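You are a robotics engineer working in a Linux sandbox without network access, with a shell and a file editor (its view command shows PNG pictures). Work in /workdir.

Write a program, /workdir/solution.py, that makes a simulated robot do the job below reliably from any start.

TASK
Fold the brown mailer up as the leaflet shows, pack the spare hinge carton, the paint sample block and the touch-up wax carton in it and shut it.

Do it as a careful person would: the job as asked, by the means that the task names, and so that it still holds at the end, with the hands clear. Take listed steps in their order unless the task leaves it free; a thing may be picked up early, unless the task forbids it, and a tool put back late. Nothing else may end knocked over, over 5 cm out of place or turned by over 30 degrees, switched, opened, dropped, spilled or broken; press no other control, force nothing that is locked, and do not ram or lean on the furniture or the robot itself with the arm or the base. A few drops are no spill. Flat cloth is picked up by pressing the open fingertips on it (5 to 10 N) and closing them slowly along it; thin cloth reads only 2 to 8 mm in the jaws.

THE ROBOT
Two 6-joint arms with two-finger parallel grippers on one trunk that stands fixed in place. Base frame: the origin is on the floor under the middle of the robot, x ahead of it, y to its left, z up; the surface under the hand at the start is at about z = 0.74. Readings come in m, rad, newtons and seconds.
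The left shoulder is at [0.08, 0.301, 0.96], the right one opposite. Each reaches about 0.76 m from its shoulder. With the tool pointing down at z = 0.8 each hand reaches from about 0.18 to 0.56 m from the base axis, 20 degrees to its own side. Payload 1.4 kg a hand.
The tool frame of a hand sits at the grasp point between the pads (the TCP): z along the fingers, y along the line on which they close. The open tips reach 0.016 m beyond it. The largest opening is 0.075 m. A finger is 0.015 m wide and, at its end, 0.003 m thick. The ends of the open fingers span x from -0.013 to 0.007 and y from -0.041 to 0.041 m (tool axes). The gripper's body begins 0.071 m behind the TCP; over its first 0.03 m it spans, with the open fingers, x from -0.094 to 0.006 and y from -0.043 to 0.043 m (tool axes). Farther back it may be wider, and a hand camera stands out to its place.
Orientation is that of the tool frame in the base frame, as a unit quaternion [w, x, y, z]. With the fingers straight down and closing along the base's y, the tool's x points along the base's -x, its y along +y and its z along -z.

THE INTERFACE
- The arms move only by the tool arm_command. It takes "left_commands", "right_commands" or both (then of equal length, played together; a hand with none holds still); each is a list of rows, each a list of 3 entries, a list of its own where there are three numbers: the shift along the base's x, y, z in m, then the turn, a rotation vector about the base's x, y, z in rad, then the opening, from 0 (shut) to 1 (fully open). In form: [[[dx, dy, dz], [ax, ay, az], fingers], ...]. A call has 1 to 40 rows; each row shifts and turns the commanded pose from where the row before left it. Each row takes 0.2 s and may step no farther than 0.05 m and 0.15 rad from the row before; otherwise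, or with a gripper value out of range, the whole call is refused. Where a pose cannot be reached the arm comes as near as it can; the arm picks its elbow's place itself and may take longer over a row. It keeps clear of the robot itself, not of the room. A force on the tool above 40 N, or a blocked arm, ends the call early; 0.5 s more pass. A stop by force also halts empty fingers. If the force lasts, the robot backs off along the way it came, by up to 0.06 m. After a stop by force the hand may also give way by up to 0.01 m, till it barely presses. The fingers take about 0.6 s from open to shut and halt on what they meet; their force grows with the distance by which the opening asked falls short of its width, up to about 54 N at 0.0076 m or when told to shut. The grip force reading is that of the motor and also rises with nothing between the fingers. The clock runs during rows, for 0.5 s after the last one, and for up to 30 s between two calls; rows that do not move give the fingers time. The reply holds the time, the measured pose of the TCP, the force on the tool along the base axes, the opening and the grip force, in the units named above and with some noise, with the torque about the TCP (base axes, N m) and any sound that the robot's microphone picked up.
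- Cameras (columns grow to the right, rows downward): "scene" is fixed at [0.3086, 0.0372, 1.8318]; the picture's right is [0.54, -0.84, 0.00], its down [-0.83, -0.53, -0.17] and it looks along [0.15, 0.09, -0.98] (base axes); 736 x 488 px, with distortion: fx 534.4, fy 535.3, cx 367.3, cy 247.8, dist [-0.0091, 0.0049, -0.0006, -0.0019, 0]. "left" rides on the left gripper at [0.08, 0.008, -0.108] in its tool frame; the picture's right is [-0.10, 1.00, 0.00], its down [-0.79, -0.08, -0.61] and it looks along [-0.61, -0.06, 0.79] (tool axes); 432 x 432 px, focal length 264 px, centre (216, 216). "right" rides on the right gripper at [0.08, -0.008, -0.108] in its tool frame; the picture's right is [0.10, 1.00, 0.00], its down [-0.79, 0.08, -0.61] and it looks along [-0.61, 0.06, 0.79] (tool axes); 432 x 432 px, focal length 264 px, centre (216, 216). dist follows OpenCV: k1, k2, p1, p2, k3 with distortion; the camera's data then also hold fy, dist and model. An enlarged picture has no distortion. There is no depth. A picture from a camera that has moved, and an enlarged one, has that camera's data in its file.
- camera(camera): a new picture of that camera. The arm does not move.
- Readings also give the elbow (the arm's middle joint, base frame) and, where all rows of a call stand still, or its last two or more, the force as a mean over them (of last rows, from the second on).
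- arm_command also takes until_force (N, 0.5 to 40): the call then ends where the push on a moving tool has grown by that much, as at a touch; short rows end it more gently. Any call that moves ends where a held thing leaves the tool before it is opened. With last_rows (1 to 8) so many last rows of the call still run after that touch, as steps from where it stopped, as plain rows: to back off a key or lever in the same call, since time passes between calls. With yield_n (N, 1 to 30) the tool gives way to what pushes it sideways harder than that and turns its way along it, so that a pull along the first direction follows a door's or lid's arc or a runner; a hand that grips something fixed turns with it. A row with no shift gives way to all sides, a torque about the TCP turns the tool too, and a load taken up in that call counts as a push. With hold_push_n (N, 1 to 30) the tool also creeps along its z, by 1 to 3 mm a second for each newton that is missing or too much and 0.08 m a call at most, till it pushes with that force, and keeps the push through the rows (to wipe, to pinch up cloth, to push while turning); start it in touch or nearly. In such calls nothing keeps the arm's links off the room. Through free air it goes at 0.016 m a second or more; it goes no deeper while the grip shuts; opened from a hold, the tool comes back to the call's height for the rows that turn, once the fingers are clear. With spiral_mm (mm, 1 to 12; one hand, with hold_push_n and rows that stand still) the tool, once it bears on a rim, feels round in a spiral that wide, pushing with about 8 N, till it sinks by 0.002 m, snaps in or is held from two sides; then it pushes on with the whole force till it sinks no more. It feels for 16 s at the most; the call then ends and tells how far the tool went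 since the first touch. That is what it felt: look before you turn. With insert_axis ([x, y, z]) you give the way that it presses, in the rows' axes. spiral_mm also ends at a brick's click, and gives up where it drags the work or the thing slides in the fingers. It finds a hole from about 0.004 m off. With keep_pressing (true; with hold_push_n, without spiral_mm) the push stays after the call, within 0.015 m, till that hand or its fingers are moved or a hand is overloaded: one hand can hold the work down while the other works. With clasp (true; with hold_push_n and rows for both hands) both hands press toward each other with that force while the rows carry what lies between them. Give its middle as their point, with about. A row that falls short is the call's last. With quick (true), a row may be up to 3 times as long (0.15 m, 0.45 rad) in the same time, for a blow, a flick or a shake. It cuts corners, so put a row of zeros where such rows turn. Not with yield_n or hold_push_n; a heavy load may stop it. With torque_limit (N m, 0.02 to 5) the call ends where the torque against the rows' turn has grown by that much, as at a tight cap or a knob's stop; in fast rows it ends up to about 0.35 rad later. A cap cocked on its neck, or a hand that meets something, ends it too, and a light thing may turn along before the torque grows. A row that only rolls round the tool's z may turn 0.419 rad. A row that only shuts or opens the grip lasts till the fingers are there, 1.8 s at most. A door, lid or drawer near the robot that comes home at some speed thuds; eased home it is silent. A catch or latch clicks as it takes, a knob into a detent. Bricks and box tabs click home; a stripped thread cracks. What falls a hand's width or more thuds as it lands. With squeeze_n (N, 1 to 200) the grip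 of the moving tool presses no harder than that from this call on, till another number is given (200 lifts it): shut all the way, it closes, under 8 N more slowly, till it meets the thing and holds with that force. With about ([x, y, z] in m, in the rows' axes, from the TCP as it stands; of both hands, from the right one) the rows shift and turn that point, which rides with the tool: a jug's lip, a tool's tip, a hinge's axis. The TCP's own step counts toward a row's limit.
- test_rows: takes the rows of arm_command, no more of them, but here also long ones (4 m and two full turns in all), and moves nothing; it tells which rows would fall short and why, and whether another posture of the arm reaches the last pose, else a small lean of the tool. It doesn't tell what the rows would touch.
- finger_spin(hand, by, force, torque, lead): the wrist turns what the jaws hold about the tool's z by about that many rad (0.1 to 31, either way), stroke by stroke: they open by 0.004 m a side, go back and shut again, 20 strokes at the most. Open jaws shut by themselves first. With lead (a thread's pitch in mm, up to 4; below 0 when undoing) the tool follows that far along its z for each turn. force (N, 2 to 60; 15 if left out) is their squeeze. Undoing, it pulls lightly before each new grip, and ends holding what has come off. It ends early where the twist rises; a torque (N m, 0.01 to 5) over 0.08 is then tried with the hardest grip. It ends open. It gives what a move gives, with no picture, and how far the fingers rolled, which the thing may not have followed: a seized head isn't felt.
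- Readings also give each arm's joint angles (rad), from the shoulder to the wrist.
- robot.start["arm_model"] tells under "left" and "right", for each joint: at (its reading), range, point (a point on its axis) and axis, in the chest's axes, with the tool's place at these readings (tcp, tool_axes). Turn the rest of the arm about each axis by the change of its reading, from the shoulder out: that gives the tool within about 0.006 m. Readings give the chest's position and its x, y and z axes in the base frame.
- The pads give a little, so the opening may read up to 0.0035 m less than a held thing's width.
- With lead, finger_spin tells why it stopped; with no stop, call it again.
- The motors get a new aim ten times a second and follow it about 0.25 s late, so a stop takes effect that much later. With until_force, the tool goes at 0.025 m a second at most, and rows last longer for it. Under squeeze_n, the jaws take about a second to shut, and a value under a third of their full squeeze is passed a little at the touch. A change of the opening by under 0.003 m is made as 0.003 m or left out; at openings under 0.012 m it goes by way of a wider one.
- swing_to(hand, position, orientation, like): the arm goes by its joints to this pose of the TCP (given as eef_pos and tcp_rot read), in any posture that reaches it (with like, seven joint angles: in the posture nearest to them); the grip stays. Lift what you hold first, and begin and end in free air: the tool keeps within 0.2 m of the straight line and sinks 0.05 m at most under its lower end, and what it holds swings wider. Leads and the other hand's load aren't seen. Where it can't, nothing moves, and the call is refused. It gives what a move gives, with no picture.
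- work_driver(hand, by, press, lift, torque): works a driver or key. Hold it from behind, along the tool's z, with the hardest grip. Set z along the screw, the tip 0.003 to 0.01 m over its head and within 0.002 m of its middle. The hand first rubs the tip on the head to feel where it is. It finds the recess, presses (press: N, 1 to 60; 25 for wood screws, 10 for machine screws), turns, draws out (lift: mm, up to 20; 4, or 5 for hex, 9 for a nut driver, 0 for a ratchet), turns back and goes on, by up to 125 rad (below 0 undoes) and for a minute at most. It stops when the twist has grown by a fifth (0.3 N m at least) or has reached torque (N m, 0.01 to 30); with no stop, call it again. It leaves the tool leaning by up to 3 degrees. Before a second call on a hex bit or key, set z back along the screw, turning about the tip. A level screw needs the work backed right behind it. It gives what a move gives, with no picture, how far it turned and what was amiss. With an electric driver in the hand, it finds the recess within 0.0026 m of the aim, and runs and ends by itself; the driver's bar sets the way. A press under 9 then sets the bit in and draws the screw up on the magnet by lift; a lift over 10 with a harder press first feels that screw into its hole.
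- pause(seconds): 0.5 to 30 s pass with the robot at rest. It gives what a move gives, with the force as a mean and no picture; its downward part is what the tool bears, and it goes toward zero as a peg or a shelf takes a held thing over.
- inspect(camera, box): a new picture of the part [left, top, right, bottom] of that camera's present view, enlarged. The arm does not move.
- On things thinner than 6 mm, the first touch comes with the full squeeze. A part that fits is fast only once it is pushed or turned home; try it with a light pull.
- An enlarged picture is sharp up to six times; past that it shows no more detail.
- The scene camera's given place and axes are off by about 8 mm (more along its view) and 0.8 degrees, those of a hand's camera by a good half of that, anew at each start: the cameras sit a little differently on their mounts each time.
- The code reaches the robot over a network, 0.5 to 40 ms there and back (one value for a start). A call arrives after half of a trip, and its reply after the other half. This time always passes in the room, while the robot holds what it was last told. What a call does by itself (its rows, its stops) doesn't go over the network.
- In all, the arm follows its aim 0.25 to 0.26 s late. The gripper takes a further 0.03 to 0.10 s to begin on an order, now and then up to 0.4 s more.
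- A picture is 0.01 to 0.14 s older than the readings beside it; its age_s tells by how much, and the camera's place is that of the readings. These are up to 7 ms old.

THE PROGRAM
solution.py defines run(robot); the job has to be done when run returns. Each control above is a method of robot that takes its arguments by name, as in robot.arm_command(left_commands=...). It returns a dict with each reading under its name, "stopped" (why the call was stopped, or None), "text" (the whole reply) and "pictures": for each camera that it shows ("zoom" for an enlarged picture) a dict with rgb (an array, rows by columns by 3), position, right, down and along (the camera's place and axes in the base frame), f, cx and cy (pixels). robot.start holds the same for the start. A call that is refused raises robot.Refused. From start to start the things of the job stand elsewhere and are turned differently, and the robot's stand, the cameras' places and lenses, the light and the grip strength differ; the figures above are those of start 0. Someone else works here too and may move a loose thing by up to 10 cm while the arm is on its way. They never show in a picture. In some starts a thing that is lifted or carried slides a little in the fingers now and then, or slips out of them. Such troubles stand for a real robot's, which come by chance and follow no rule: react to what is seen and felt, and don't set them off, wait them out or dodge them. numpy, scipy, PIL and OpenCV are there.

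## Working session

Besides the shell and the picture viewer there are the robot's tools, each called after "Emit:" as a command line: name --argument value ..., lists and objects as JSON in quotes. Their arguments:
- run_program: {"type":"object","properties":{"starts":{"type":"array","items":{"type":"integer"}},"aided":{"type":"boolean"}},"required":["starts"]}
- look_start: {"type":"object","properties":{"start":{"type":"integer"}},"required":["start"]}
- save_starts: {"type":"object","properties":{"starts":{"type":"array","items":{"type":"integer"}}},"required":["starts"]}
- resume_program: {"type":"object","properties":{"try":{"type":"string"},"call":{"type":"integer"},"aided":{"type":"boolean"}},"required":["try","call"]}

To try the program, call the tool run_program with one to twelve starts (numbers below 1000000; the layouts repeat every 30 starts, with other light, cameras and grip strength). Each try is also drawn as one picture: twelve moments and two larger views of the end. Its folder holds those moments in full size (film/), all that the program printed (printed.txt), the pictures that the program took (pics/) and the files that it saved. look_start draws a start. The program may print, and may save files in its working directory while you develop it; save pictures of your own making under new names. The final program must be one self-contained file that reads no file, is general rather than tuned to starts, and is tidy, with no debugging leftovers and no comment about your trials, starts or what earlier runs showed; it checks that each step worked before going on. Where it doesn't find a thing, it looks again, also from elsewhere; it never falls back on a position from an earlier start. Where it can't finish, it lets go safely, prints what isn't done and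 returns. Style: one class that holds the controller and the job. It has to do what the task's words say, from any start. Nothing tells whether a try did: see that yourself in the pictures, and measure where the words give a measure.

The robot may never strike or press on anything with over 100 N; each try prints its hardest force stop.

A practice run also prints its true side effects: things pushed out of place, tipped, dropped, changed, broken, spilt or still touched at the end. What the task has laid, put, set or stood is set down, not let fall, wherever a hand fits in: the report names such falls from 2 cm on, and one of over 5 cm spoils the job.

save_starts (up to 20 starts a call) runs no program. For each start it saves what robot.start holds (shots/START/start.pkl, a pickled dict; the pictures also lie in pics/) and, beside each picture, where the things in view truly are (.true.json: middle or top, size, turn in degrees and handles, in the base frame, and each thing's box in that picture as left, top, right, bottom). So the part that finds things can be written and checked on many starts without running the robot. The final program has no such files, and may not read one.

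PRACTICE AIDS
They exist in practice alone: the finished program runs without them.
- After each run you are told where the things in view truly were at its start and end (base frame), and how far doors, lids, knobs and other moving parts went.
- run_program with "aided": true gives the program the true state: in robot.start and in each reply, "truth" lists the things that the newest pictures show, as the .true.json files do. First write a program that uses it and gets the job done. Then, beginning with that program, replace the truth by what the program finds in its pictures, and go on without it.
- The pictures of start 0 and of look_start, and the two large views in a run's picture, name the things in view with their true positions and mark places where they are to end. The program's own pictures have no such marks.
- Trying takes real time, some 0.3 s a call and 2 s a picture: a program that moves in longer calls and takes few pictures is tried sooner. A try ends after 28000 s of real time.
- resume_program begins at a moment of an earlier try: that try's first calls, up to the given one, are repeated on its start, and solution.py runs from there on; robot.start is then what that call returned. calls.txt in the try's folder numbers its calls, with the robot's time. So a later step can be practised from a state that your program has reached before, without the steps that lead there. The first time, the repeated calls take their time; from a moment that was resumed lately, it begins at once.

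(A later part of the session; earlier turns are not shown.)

```bash
cd /workdir; ls; ls dev; cat dev/lib.py
```

```text
dev
pics
runs
shots
solution.py
start0
e1.py
e2.py
e3.py
e4.py
e5.py
e6.py
e7.py
e8.py
e9.py
f1.py
f2.py
lib.py
mk.sh
mont.py
plot.py
util.py
import numpy as np, cv2, json, pickle, math
from scipy.spatial.transform import Rotation as Rot
np.set_printoptions(precision=4,suppress=True,linewidth=200)
def rv(v): return Rot.from_rotvec(v).as_matrix()
def lg(R): return Rot.from_matrix(R).as_rotvec()
def qm(q): return Rot.from_quat([q[1],q[2],q[3],q[0]]).as_matrix()
def unit(v):
    v=np.asarray(v,float); return v/np.linalg.norm(v)
def frame(z,x=None,y=None):
    z=unit(z)
    if x is not None:
        x=unit(np.asarray(x,float)-z*(z@np.asarray(x,float))); y=np.cross(z,x)
    else:
        y=unit(np.asarray(y,float)-z*(z@np.asarray(y,float))); x=np.cross(y,z)
    return np.stack([x,y,z],1)
DOWN=frame([0,0,-1],x=[-1,0,0])
D=np.radians
class Halt(Exception): pass
class Arm:
    def __init__(s,m,chest=(0,0,0.96)):
        s.idx=[0,1,3,4,5,6]
        s.at=np.array(m['at'])[s.idx]; s.rng=np.array(m['range'])[s.idx]
        s.pt=np.array(m['point'])[s.idx]+chest; s.ax=np.array([unit(a) for a in np.array(m['axis'])[s.idx]])
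        s.tcp=np.array(m['tcp'])+chest; s.R=Rot.from_matrix(np.array(m['tool_axes']).T).as_matrix()
    def fk(s,q):
        R=np.eye(3); t=np.zeros(3); P=[];A=[]
        for i in range(6):
            p=R@s.pt[i]+t; a=R@s.ax[i]; P.append(p);A.append(a)
            Q=cv2.Rodrigues(a*(q[i]-s.at[i]))[0]; R=Q@R; t=Q@(t-p)+p
        return R@s.tcp+t,R@s.R,np.array(P),np.array(A)
    def ik(s,p,R,q=None,n=60):
        q=np.array(s.at if q is None else q,float)
        for _ in range(n):
            p0,R0,P,A=s.fk(q); e=np.r_[p-p0,0.2*cv2.Rodrigues(R@R0.T)[0].ravel()]
            if np.linalg.norm(e)<1e-4: break
            J=np.r_[np.cross(A,p0-P).T,0.2*A.T]
            d=np.linalg.solve(J.T@J+1e-4*np.eye(6),J.T@e); d*=min(1,0.4/np.abs(d).max())
            q=np.clip(q+d,s.rng[:,0],s.rng[:,1])
        return q,np.linalg.norm(e)
class Bot:
    def __init__(s,robot):
        s.robot=robot; s.r=robot.start; s.T={}; s.take(robot.start)
        s.cmd={h:s.pose(h) for h in('left','right')}
        s.g={h:min(1,s.r[h+'_gripper_width']/0.075) for h in('left','right')}
    def take(s,r):
        if 'left_eef_pos' in r: s.r=r
        s.seen=set()
        for t in r.get('truth') or []: s.T[t['name'].replace('brown mailer ','')]=t; s.seen.add(t['name'].replace('brown mailer ',''))
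        return r
    def pose(s,h): return np.array(s.r[h+'_eef_pos']),qm(s.r[h+'_tcp_rot'])
    def force(s,h): return np.array(s.r.get(h+'_mean force',s.r[h+'_wrist_force']))
    def angles(s):
        ab=lambda n:''.join(w[0] for w in n.split()).upper()
        m=s.T.get('brown mailer',{})
        return ' '.join(f"{ab(n)}={t['now']:.{0 if t['now']>9 else 1}f}" for n,t in sorted(s.T.items()) if 'now' in t and n in s.seen and abs(t['now'])>0.25)+" @%d,%d,%d/%d"%(*(1000*np.array(m['centre'])).round(),m['yaw'])+(f" t{m['tilt']}" if m['tilt'] else '')
    def go(s,left=None,right=None,v=0.03,w=0.12,hold=0,log=None,**kw):
        """each path: list of (pos,R,grip), None keeps"""
        paths={h:p if isinstance(p,list) else [p] for h,p in(('left',left),('right',right)) if p is not None}
        n=max(len(p) for p in paths.values()); rows={h:[] for h in paths}
        for i in range(n):
            seg={}
            for h,p in paths.items():
                a,b,g=p[i] if i<len(p) else (None,None,None)
                p0,R0=s.cmd[h]; a=p0 if a is None else np.array(a,float); b=R0 if b is None else b
                seg[h]=(a-p0,lg(b@R0.T),s.g[h] if g is None else g); s.cmd[h]=(a,b); s.g[h]=seg[h][2]
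            k=max(1,max(math.ceil(max(np.linalg.norm(d)/v,np.linalg.norm(r)/w)-1e-6) for d,r,g in seg.values()))
            for h,(d,r,g) in seg.items(): rows[h]+=[[(np.round(d*(j+1)/k,4)-np.round(d*j/k,4)).tolist(),(np.round(r*(j+1)/k,4)-np.round(r*j/k,4)).tolist(),float(g)] for j in range(k)]
        for h in rows: rows[h]+=[[[0,0,0],[0,0,0],float(s.g[h])]]*hold
        N=len(next(iter(rows.values())))
        for i in range(0,N,40):
            r=s.take(s.robot.arm_command(**{h+'_commands':x[i:i+40] for h,x in rows.items()},**kw))
            odd={k:x for k,x in r.items() if isinstance(x,str) and k not in('text','stopped')}
            if odd: print('NOTE',odd)
            if r['stopped'] or any('reach' in k for k in odd):
                print('STOP',r['stopped'])
                if 'until_force' not in kw: raise Halt()
                for h in rows: s.cmd[h]=s.pose(h)
                break
        if log is not None:
            print(log,'t=%.1f'%r['time'],*[f"{h[0]}: p{s.pose(h)[0]} e{np.round(1000*(s.pose(h)[0]-s.cmd[h][0]),1)} a{np.round(np.degrees(lg(s.pose(h)[1]@s.cmd[h][1].T)),1)} F{s.force(h)} w{r[h+'_gripper_width']}" for h in rows],s.angles() if s.T else '')
        return r
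    def cam(s,c):
        return s.take(s.robot.camera(camera=c))['pictures'][c]
    def zoom(s,X,half=0.15,c='scene',pic=None):
        p=pic or s.__dict__.get('scene') or s.cam('scene')
        if c=='scene': s.scene=p
        d=np.array(X)-p['position']; z=d@p['along']; u=p['cx']+p['f']*(d@p['right'])/z; v=p['cy']+p['f']*(d@p['down'])/z; k=p['f']*half/z
        H,W=p['rgb'].shape[:2]
        return s.take(s.robot.inspect(camera=c,box=[int(max(0,u-k)),int(max(0,v-k)),int(min(W,u+k)),int(min(H,v+k))]))['pictures']['zoom']
KP=np.array([80,80,80,10,10,10.]); DB=np.array([0.006,0.02,0.016,0.013,0.011,0.010])
Z=np.array([0,0,1.]); TIP=0.016
def model(robot):
    if 'arm_model' in robot.start: return robot.start['arm_model']
    return pickle.load(open('/workdir/shots/0/start.pkl','rb'))['arm_model']
class W:
    """way point of the finger tips"""
    def __init__(s,p=None,R=None,g=None,F=(0,0,0),n=None): s.p,s.R,s.g,s.F,s.n=p,R,g,np.array(F,float),n
class Rob(Bot):
    def __init__(s,robot):
        super().__init__(robot); s.A={h:Arm(model(robot)[h]) for h in('left','right')}
        s.q={h:s.joints(h) for h in s.A}; s.fr={h:np.zeros(6) for h in s.A}
        s.goal={h:W(s.tip(h),s.pose(h)[1],s.g[h]) for h in s.A}; s.off={h:np.zeros(3) for h in s.A}
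        s.snaps={}; s.mem={}
    def restore(s,run):
        import glob
        ss=pickle.load(open(glob.glob('/workdir/runs/%03d_*/snaps.pkl'%run)[0],'rb'))
        t=s.robot.start['time']; key=max(k for k in ss if k<=t+0.02); print('resume at',t,key)
        s.snaps={k:v for k,v in ss.items() if k<=key}; T=s.T
        s.__dict__.update(ss[key]); s.T.update(T)
        s.goal={h:W(*w) for h,w in s.goal.items()}
    def snap(s):
        import copy
        return copy.deepcopy({'q':s.q,'fr':s.fr,'cmd':s.cmd,'g':s.g,'off':s.off,'T':s.T,'mem':s.mem,'goal':{h:(w.p,w.R,w.g,w.F) for h,w in s.goal.items()}})
    def joints(s,h): return np.array(s.r[h+'_joint angles'])[s.A[h].idx]
    def tip(s,h): p,R=s.pose(h); return p+TIP*R[:,2]
    def play(s,left=None,right=None,v=0.025,w=0.1,hold=0,log=None,**kw):
        paths={h:p if isinstance(p,list) else [p] for h,p in(('left',left),('right',right)) if p is not None}
        pts={h:[] for h in paths}
        for i in range(max(len(p) for p in paths.values())):
            seg={}; k=1
            for h,p in paths.items():
                a=s.goal[h]; b=p[i] if i<len(p) else a
                b=W(a.p if b.p is None else np.array(b.p,float),a.R if b.R is None else b.R,a.g if b.g is None else b.g,b.F,b.n if i<len(p) else None)
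                seg[h]=(a,b,lg(b.R@a.R.T)); s.goal[h]=b
                k=max(k,b.n or math.ceil(max(np.linalg.norm(b.p-a.p)/v,np.linalg.norm(seg[h][2])/w)-1e-6))
            for h,(a,b,r) in seg.items():
                for t in np.arange(1,k+1)/k: pts[h].append((a.p+t*(b.p-a.p),rv(t*r)@a.R,b.g,a.F+t*(b.F-a.F)))
        cm={}
        for h in pts:
            A=s.A[h]; cm[h]=[]; worst=0
            for p,R,g,F in pts[h]:
                p=p+s.off[h]
                q,e=A.ik(p-TIP*R[:,2],R,s.q[h]); worst=max(worst,e)
                s.fr[h]=np.clip(s.fr[h]+(q-s.q[h])/0.002,-1,1); s.q[h]=q
                _,_,P,Ax=A.fk(q)
                qc=np.clip(q+DB*s.fr[h]+(np.cross(Ax,p-P)@F)/KP,A.rng[:,0]+0.003,A.rng[:,1]-0.003)
                cm[h].append(A.fk(qc)[:2]+(g,))
            if worst>0.003: print('IK',h,worst,s.q[h]); raise Halt()
        r=s.go(**cm,v=0.049,w=0.149,hold=hold,**kw)
        s.snaps[r['time']]=s.snap(); pickle.dump(s.snaps,open('snaps.pkl','wb'))
        if log is not None: log='%s[%.1f]'%(log,r['time'])
        if log is not None:
            print(log,*[f"{h[0]}: e{np.round(1000*(s.tip(h)-s.goal[h].p-s.off[h])).astype(int)} F{s.force(h).round().astype(int)}"+(f" w{r[h+'_gripper_width']*1000:.1f}" if s.g[h]<0.3 and r[h+'_gripper_width']>0.001 else '') for h in pts],s.angles() if s.T else '')
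        return r

def run(robot):
    try: main(robot)
    except Halt: print('halted')

def boxframe(b):
    m=b.T['brown mailer']; a=D(m['yaw']); U=np.array([np.cos(a),np.sin(a),0]); V=np.array([-np.sin(a),np.cos(a),0]); C=np.array(m['centre'][:2]+[0.74])
    return U,V,(lambda u,v,z: C+u*U+v*V+z*Z)
def lean(d,a,x):
    return frame(-Z*np.cos(D(a))-unit(d)*np.sin(D(a)),x=x)
def shift_item(b,h,name,to):
    t=b.T[name]; a=D(t['yaw']); x=np.array([np.cos(a),np.sin(a),0]); base=np.array([0.06,0.3 if h=='left' else -0.3,0])
    c=np.array(t['centre'][:2]+[0.745])
    if x@(base-c)<0: x=-x
    R=frame(-Z,x=x); to=np.array([*to,0.745])
    b.play(**{h:[W(c+0.05*Z,R,1)]}); b.play(**{h:[W(c),W(g=0,n=6)]},v=0.01,squeeze_n=8,log='grip')
    b.play(**{h:[W(c+0.012*Z),W(to+0.012*Z),W(to),W(g=1,n=4),W(to+0.08*Z)]},v=0.015,log='put')
```

```bash
cd /workdir; cat dev/e7.py; echo ------; cat dev/e9.py; echo -----; cat dev/f1.py; cat dev/util.py; cat dev/mont.py; cat dev/mk.sh; ls runs | tail -8; ls shots/0 shots/0/pics
```

```text
def main(robot):
    b=Rob(robot); b.restore(20)
    U,V,P=boxframe(b)
    Rr=lambda a: frame(-Z*np.cos(D(a))-U*np.sin(D(a)),y=-U); N=9
    def Q(u,z,a,F=(0,0,0),n=None): return W(P(u,0,z)+0.0375*Rr(a)[:,1],Rr(a),1,F=F,n=n)
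    z0=(b.tip('right')-0.0375*Rr(15)[:,1])[2]-0.74
    b.play(right=[Q(0.238,z0,15,F=-2.5*Z-3*U,n=4),W(F=-N*U-2.5*Z,n=4)],v=0.005,hold=2,log='in')
    def arc(al):
        c,s=np.cos(D(al)),np.sin(D(al))
        return Q(0.172+0.066*c,z0+0.066*s,15,F=-N*(c*U+s*Z)+min(1.5,al/10)*(c*Z-s*U))
    b.play(right=[Q(0.238,z0-0.002,15,F=-N*U,n=3),arc(8)],v=0.001,hold=2,log='a8')
    for al in (16,25,35,45,55,65,75):
        b.play(right=arc(al),v=0.002,hold=2,log='a%d'%al)
        if al in (25,55): b.cam('right')
    b.play(right=W(b.tip('right')+0.03*Z+0.03*U),v=0.02,hold=3,log=' off')
    b.take(robot.pause(seconds=5)); print('   ',b.angles())
    b.zoom(P(0.1,0,0),0.2)
------
def main(robot):
    b=Rob(robot); b.restore(25)
    U,V,P=boxframe(b)
    Rr=lambda a: frame(-Z*np.cos(D(a))-U*np.sin(D(a)),y=-U)
    def Q(u,z,a,F=(0,0,0),n=None,g=0): return W(P(u,0,z)+0.0375*g*Rr(a)[:,1],Rr(a),g,F=F,n=n)
    for k in (1,2,4):
        b.play(right=[Q(0.12,0.045,55),Q(0.06,0.04,55,F=-4*U)],v=0.01,hold=2)
        for i in range(k): b.take(robot.pause(seconds=30))
        a=b.angles()
        b.play(right=Q(0.14,0.04,55),v=0.01,hold=3); print(k*30,a,'->',b.angles())
    b.play(right=[Q(0.12,0.045,55),Q(0.09,0.047,55,F=-3*U)],v=0.01,hold=2)
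    b.play(left=[W(b.tip('left')+0.03*Z),W(P(-0.18,0,0.03)),W(P(-0.18,0,0.003)),W(F=-12*Z,n=3)],log='l')
    for z,f in ((0.025,3),(0.015,4),(0.008,6),(0.006,15)):
        b.play(right=[Q(0.09,0.047,55),Q(0.065,0.035,45,F=-3*U-2*Z),Q(0.05,z,35,F=-f*Z)],v=0.01,hold=3)
        a=b.angles()
        b.play(right=[Q(0.07,0.045,45),Q(0.10,0.05,55),Q(0.15,0.04,55)],v=0.01,hold=3); print(z,a,'->',b.angles())
-----
def main(robot):
    b=Rob(robot); b.restore(30)
    U,V,P=boxframe(b); u0=-0.04
    def trial(la,ti,ya,N,steps):
        def Q(v,z,la,F=(0,0,0),n=None):
            R=rv(U*D(la-12))@rv(Z*D(ya))@rv(V*D(ti))@lean(-V,12,-U)
            return W(P(u0,v,z)-R@np.array([-0.006 if ti>0 else 0.004,-0.0375,0]),R,1,F=F,n=n)
        b.play(right=[Q(-0.145,0.03,la)])
        if b.T['front wall']['now']>0.15: b.play(right=[Q(-0.115,0.03,la),Q(-0.115,0.003,la),W(F=-6*Z,n=2),Q(-0.115,0.03,la),Q(-0.145,0.02,la)],v=0.01)
        b.play(right=[Q(-0.14,0.0,la),W(F=-3*Z,n=3)],v=0.01,hold=3)
        z0=(b.tip('right')-b.goal['right'].p)[2]
        def arc(al,la):
            c,s=np.cos(D(al)),np.sin(D(al))
            return Q(-0.0615-0.0645*c,z0+0.004+0.0645*s,la,F=N*(c*V-s*Z)+min(5,al/3)*(c*Z+s*V),n=4)
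        b.play(right=[Q(-0.126,z0,la,F=-2.5*Z+3*V,n=4),W(F=N*V-2.5*Z,n=4),Q(-0.126,z0+0.002,la,F=N*V,n=2)],v=0.005)
        out=[]
        for al,l in steps:
            b.play(right=arc(al,l),hold=2); e=b.tip('right')-b.goal['right'].p; F=b.force('right')
            out.append('%.0f(%d;%.0f,%.0f)'%(b.T['front wall']['now'],e[2]*1000,F@V,F[2]))
            if e@V>0.03: out[-1]='X'; break
        b.play(right=[W(b.tip('right'),F=(0,0,0),n=4),W(b.tip('right')-0.03*V)],v=0.02)
        print(la,ti,ya,N,*out,'rest',b.T['front wall']['now'])
    S=((3,15),(4,25),(6,35),(9,40),(12,45),(15,45))
    trial(12,10,12,9,S); trial(12,-15,-12,9,S); trial(12,-15,-12,9,((3,12),(6,12),(9,12),(12,12)))
    trial(12,-15,-12,13,S+((20,45),(30,45),(45,45)))
import json,numpy as np,cv2
from PIL import Image
def loadpic(path):
    p=json.load(open(path[:-4]+'.json'))
    for k in ('position','right','down','along'): p[k]=np.array(p[k])
    p['rgb']=np.array(Image.open(path).convert('RGB'))
    return p
def project(p,X):
    d=np.asarray(X,float)-p['position']
    z=d@p['along']; x=d@p['right']/z; y=d@p['down']/z
    if 'dist' in p and p['dist'] is not None:
        k1,k2,p1,p2,k3=p['dist']; r2=x*x+y*y; g=1+k1*r2+k2*r2*r2+k3*r2**3
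        x,y=x*g+2*p1*x*y+p2*(r2+2*x*x), y*g+p1*(r2+2*y*y)+2*p2*x*y
    return np.stack([p['cx']+p['f']*x,p['cy']+p.get('fy',p['f'])*y],-1)
import sys,glob
from PIL import Image,ImageDraw
# mont.py run pattern [cols] [width] [first] [last]
run=sorted(glob.glob('/workdir/runs/%03d_*'%int(sys.argv[1].split('_')[0])+(sys.argv[1].split('_')[1] if '_' in sys.argv[1] else '')))[0]
pats=sys.argv[2].split(',')
fs=sorted(f for p in pats for f in glob.glob(f'{run}/pics/*{p}*.png') if not f.split('/')[-1].startswith('000'))
cols=int(sys.argv[3]) if len(sys.argv)>3 else 3
w=int(sys.argv[4]) if len(sys.argv)>4 else 480
if len(sys.argv)>5: fs=fs[int(sys.argv[5]):int(sys.argv[6]) if len(sys.argv)>6 else None]
ims=[Image.open(f).convert('RGB') for f in fs]
ims=[im.crop(((im.width-im.height)//2,0,(im.width+im.height)//2,im.height)) if 'zoom' in f else im for im,f in zip(ims,fs)]
ims=[im.resize((w,w*im.height//im.width),Image.LANCZOS) for im in ims]
h=max(im.height for im in ims)
W=Image.new('RGB',(w*cols,h*((len(ims)+cols-1)//cols)))
for i,(im,f) in enumerate(zip(ims,fs)):
    im=im.point(lambda v:min(255,int(255*(v/200)**0.85)))
    ImageDraw.Draw(im).text((3,3),f.split('/')[-1][:-4],fill=(255,255,0)); W.paste(im,((i%cols)*w,(i//cols)*h))
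W.save('/tmp/a.png'); print(len(fs),W.size)
#!/bin/sh
cat /workdir/dev/lib.py "$@" > /workdir/solution.py
026_start0
027_start16
028_start16
029_start16
030_start16
031_start0
032_start16
033_start16
shots/0:
pics
start.pkl

shots/0/pics:
000_left.json
000_left.png
000_left.true.json
000_right.json
000_right.png
000_right.true.json
000_scene.json
000_scene.png
000_scene.true.json
```

View /workdir/start0/pics/000_scene.png

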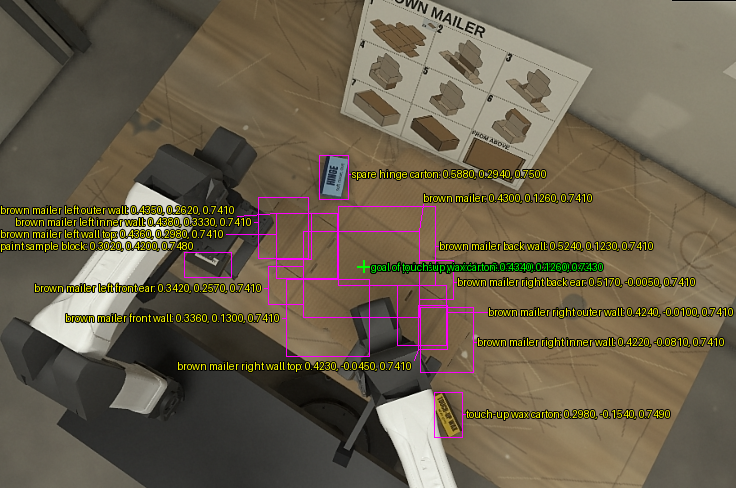

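```bash
cd /workdir; python3 -c "
import json
for t in json.load(open('shots/0/pics/000_scene.true.json')): print(t)
" | cut -c1-420; ls runs/003*/pics runs/00*/ | head -60; ls pics
```

```text
time_s
things
runs/003_start0/:
film
film.png
pics
printed.txt
solution.py

runs/003_start0/pics:
000_left.json
000_left.png
000_right.json
000_right.png
000_scene.json
000_scene.png

runs/004_start0/:
calls.txt
film
film.png
pics
printed.txt
solution.py

runs/005_start0/:
calls.txt
film
film.png
pics
printed.txt
solution.py

runs/006_start0/:
calls.txt
film
film.png
pics
printed.txt
solution.py

runs/007_start0/:
calls.txt
film
film.png
pics
printed.txt
solution.py

runs/008_start0/:
calls.txt
film
film.png
pics
printed.txt
solution.py

runs/009_start0/:
calls.txt
film
film.png
fric.pkl
```

```bash
cd /workdir; cat runs/030_start16/calls.txt | head -12; cat runs/030_start16/printed.txt | head -30; ls runs; python3 -c "
import pickle
s=pickle.load(open('shots/0/start.pkl','rb'))
print(s.keys()); print(s['arm_model'])"
```

```text
1 3.1 s arm_command
2 9.5 s arm_command
3 15.8 s arm_command
4 21.8 s arm_command
5 24.3 s arm_command
6 28.0 s arm_command
7 29.6 s arm_command
8 32.1 s arm_command
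9 35.0 s arm_command
10 36.7 s arm_command
11 38.5 s arm_command
12 40.2 s arm_command
resume at 24.3 24.3
1 15 8 10 13 z0=-4.1 1.6(-1) 6.8(0) 9.5(0) X
1 12 -20 0 8 z0=2.5 1.3(0) 4.1(-1) X
1 12 -20 -10 8 z0=2.9 0.4(-2) 4.8(0) X
1 12 -35 -5 8 z0=7.1 X
1 15 0 15 8 z0=-2.2 2.4(0) 4.2(-2) X
1 15 0 -15 8 z0=-2.4 X
1 15 0 30 8 z0=-2.1 1.7(-1) 4.9(-1) X
0 8 -15 0 8 z0=-0.1 1.8(-1) X
0 0 -20 -10 8 z0=2.1 2.2(-1) X
0 0 8 10 8 z0=-3.4 1.9(-2) X
0 8 8 15 8 z0=-4.0 2.4(-1) 4.9(-2) X
0 8 8 35 8 z0=-3.3 1.7(-2) X
1 12 13 0 8 z0=-5.5 X
1 12 13 10 8 z0=-4.8 1.6(-1) 5.5(-1) X
1 25 10 20 8 z0=-5.4 2.4(0) X
003_start0
004_start0
005_start0
006_start0
007_start0
008_start0
009_start0
009_start1
010_start0
011_start0
012_start0
013_start0
014_start0
015_start0
016_start0
017_start0
018_start0
019_start0
020_start0
021_start0
022_start0
023_start0
024_start0
025_start0
026_start0
027_start16
028_start16
029_start16
030_start16
031_start0
032_start16
033_start16
dict_keys(['stopped', 'text', 'time', 'left_eef_pos', 'left_tcp_rot', 'left_wrist_force', 'left_wrist_torque', 'left_gripper_width', 'left_grasp_force', 'left_joint angles', 'left_elbow', 'right_eef_pos', 'right_tcp_rot', 'right_wrist_force', 'right_wrist_torque', 'right_gripper_width', 'right_grasp_force', 'right_joint angles', 'right_elbow', 'chest position', 'chest axes', 'pictures', 'arm_model'])
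{'left': {'at': [-0.06423, 0.05882, 0.0, 1.63921, 1.43466, 1.58424, -0.07767], 'range': [[-2.58309, 3.01942], [-1.53589, 2.05949], [0.0, 0.0], [0.03491, 3.05433], [-1.53589, 1.53589], [0.03491, 3.10669], [-2.05949, 2.05949]], 'point': [[0.06, 0.3, -0.0409], [0.08, 0.3013, 0.0], [0.08, 0.3013, 0.0], [0.0954, 0.3023, 0.2635], [0.3455, 0.3183, 0.292], [0.3856, 0.3209, 0.2184], [0.3465, 0.3189, 0.1827]], 'axis': [[0.0, 0.0, -1.0], [-0.0642, 0.9979, 0.0], [0.0, 0.0, 0.0], [-0.0642, 0.9979, 0.0], [-0.0642, 0.9979, 0.0], [0.9979, 0.0642, 0.009], [-0.0082, -0.014, 0.9999]], 'slides': [False, False, False, False, False, False, False], 'tcp': [0.3036, 0.3213, 0.0514], 'tool_axes': [[-0.9999, 0.0135, -0.008], [0.0134, 0.9998, 0.0141], [0.0082, 0.014, -0.9999]]}, 'right': {'at': [0.86481, 0.46775, 0.0, 1.35647, 1.31127, 1.56783, 0.84806], 'range': [[-2.58309, 3.01942], [-1.53589, 2.05949], [0.0, 0.0], [0.03491, 3.05433], [-1.53589, 1.53589], [0.03491, 3.10669], [-2.05949, 2.05949]], 'point': [[0.06, -0.3, -0.0409], [0.073, -0.2848, 0.0], [0.073, -0.2848, 0.0], [0.1502, -0.1942, 0.2356], [0.3138, -0.0022, 0.2323], [0.3398, 0.0281, 0.1585], [0.3142, -0.0017, 0.123]], 'axis': [[0.0, 0.0, 1.0], [-0.761, 0.6488, 0.0], [0.0, 0.0, 0.0], [-0.761, 0.6488, 0.0], [-0.761, 0.6488, 0.0], [-0.6488, -0.761, -0.0061], [0.0017, 0.0066, -1.0]], 'slides': [False, False, False, False, False, False, False], 'tcp': [0.2704, -0.0016, -0.0081], 'tool_axes': [[-0.9999, -0.0167, -0.0018], [-0.0168, 0.9998, 0.0066], [0.0017, 0.0066, -1.0]]}}
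```

```bash
cd /workdir; python3 -c "
import json
for t in json.load(open('shots/0/pics/000_scene.true.json'))['things']: print(t)
" | cut -c1-520; ls pics; ls runs/004_start0/pics runs/005_start0/pics
```

```text
{'name': 'brown mailer', 'centre': [0.43, 0.126, 0.741], 'size': [0.206, 0.123, 0.003], 'yaw': -92.0, 'tilt': 0, 'foot_top_z': [0.74, 0.743], 'box': [303, 231, 419, 317]}
{'name': 'spare hinge carton', 'centre': [0.588, 0.294, 0.75], 'size': [0.085, 0.048, 0.02], 'yaw': 22.0, 'tilt': 0, 'foot_top_z': [0.74, 0.76], 'box': [319, 155, 348, 199]}
{'name': 'brown mailer inside', 'top': [0.434, 0.126, 0.743], 'size': [0.162, 0.096], 'yaw': -92.0}
{'name': 'paint sample block', 'centre': [0.302, 0.42, 0.748], 'size': [0.08, 0.05, 0.016], 'yaw': -84.0, 'tilt': 0, 'foot_top_z': [0.74, 0.756], 'box': [184, 252, 231, 277]}
{'name': 'touch-up wax carton', 'centre': [0.298, -0.154, 0.749], 'size': [0.08, 0.03, 0.018], 'yaw': -122.0, 'tilt': 0, 'foot_top_z': [0.74, 0.758], 'box': [434, 392, 462, 437]}
{'name': 'brown mailer right front ear', 'centre': [0.332, 0.002, 0.741], 'handles': [[0.335, -0.02, 0.741]], 'moves': 'turns', 'axis': [-1.0, 0.04, 0.0], 'pivot': [0.331, 0.03, 0.741], 'now': -0.0, 'shut_open': [90.0, 0.0]}
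{'name': 'brown mailer front wall', 'centre': [0.336, 0.13, 0.741], 'moves': 'turns', 'axis': [0.04, 1.0, 0.0], 'pivot': [0.368, 0.129, 0.741], 'now': 0.0, 'shut_open': [90.0, 0.0], 'box': [286, 279, 369, 356]}
{'name': 'brown mailer right outer wall', 'centre': [0.424, -0.01, 0.741], 'moves': 'turns', 'axis': [-1.0, 0.04, 0.0], 'pivot': [0.426, 0.023, 0.741], 'now': 0.0, 'shut_open': [90.0, 0.0], 'box': [397, 285, 446, 345]}
{'name': 'brown mailer right wall top', 'centre': [0.423, -0.045, 0.741], 'moves': 'turns', 'axis': [-1.0, 0.04, 0.0], 'pivot': [0.423, -0.042, 0.741], 'now': 0.0, 'shut_open': [90.0, 0.0], 'box': [418, 305, 447, 349]}
{'name': 'brown mailer right inner wall', 'centre': [0.422, -0.081, 0.741], 'handles': [[0.421, -0.105, 0.741]], 'moves': 'turns', 'axis': [-1.0, 0.04, 0.0], 'pivot': [0.423, -0.049, 0.741], 'now': 0.0, 'shut_open': [90.0, 0.0], 'box': [420, 307, 473, 372]}
{'name': 'brown mailer left front ear', 'centre': [0.342, 0.257, 0.741], 'handles': [[0.347, 0.279, 0.741]], 'moves': 'turns', 'axis': [1.0, -0.04, 0.0], 'pivot': [0.339, 0.23, 0.741], 'now': -0.0, 'shut_open': [90.0, 0.0], 'box': [268, 266, 303, 304]}
{'name': 'brown mailer left wall top', 'centre': [0.436, 0.298, 0.741], 'moves': 'turns', 'axis': [1.0, -0.04, 0.0], 'pivot': [0.436, 0.294, 0.741], 'now': 0.0, 'shut_open': [90.0, 0.0], 'box': [276, 213, 311, 259]}
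{'name': 'brown mailer left inner wall', 'centre': [0.438, 0.333, 0.741], 'handles': [[0.439, 0.357, 0.741]], 'moves': 'turns', 'axis': [1.0, -0.04, 0.0], 'pivot': [0.436, 0.301, 0.741], 'now': 0.0, 'shut_open': [90.0, 0.0], 'box': [258, 197, 308, 258]}
{'name': 'brown mailer left outer wall', 'centre': [0.435, 0.262, 0.741], 'moves': 'turns', 'axis': [1.0, -0.04, 0.0], 'pivot': [0.434, 0.229, 0.741], 'now': 0.0, 'shut_open': [90.0, 0.0], 'box': [276, 213, 337, 278]}
{'name': 'brown mailer right back ear', 'centre': [0.517, -0.005, 0.741], 'handles': [[0.513, -0.026, 0.741]], 'moves': 'turns', 'axis': [-1.0, 0.04, 0.0], 'pivot': [0.521, 0.023, 0.741], 'now': 0.0, 'shut_open': [90.0, 0.0], 'box': [419, 260, 453, 299]}
{'name': 'brown mailer back wall', 'centre': [0.524, 0.123, 0.741], 'moves': 'turns', 'axis': [-0.04, -1.0, 0.0], 'pivot': [0.491, 0.124, 0.741], 'now': -0.0, 'shut_open': [90.0, 0.0], 'box': [338, 206, 435, 285]}
runs/004_start0/pics:
000_left.json
000_left.png
000_right.json
000_right.png
000_scene.json
000_scene.png
002_scene.json
002_scene.png
003_zoom.json
003_zoom.png
004_zoom.json
004_zoom.png
005_zoom.json
005_zoom.png
006_zoom.json
006_zoom.png
007_zoom.json
007_zoom.png
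008_zoom.json
008_zoom.png
009_zoom.json
009_zoom.png
010_zoom.json
010_zoom.png
011_zoom.json
011_zoom.png
012_zoom.json
012_zoom.png
013_zoom.json
013_zoom.png

runs/005_start0/pics:
000_left.json
000_left.png
000_right.json
000_right.png
000_scene.json
000_scene.png
018_scene.json
018_scene.png
019_zoom.json
019_zoom.png
020_right.json
020_right.png
022_zoom.json
022_zoom.png
023_right.json
023_right.png
026_zoom.json
026_zoom.png
027_right.json
027_right.png
029_zoom.json
029_zoom.png
030_right.json
030_right.png
```

```bash
cd /workdir; python3 dev/mont.py 4 zoom 4 400
```

```text
11 (1600, 1200)
```

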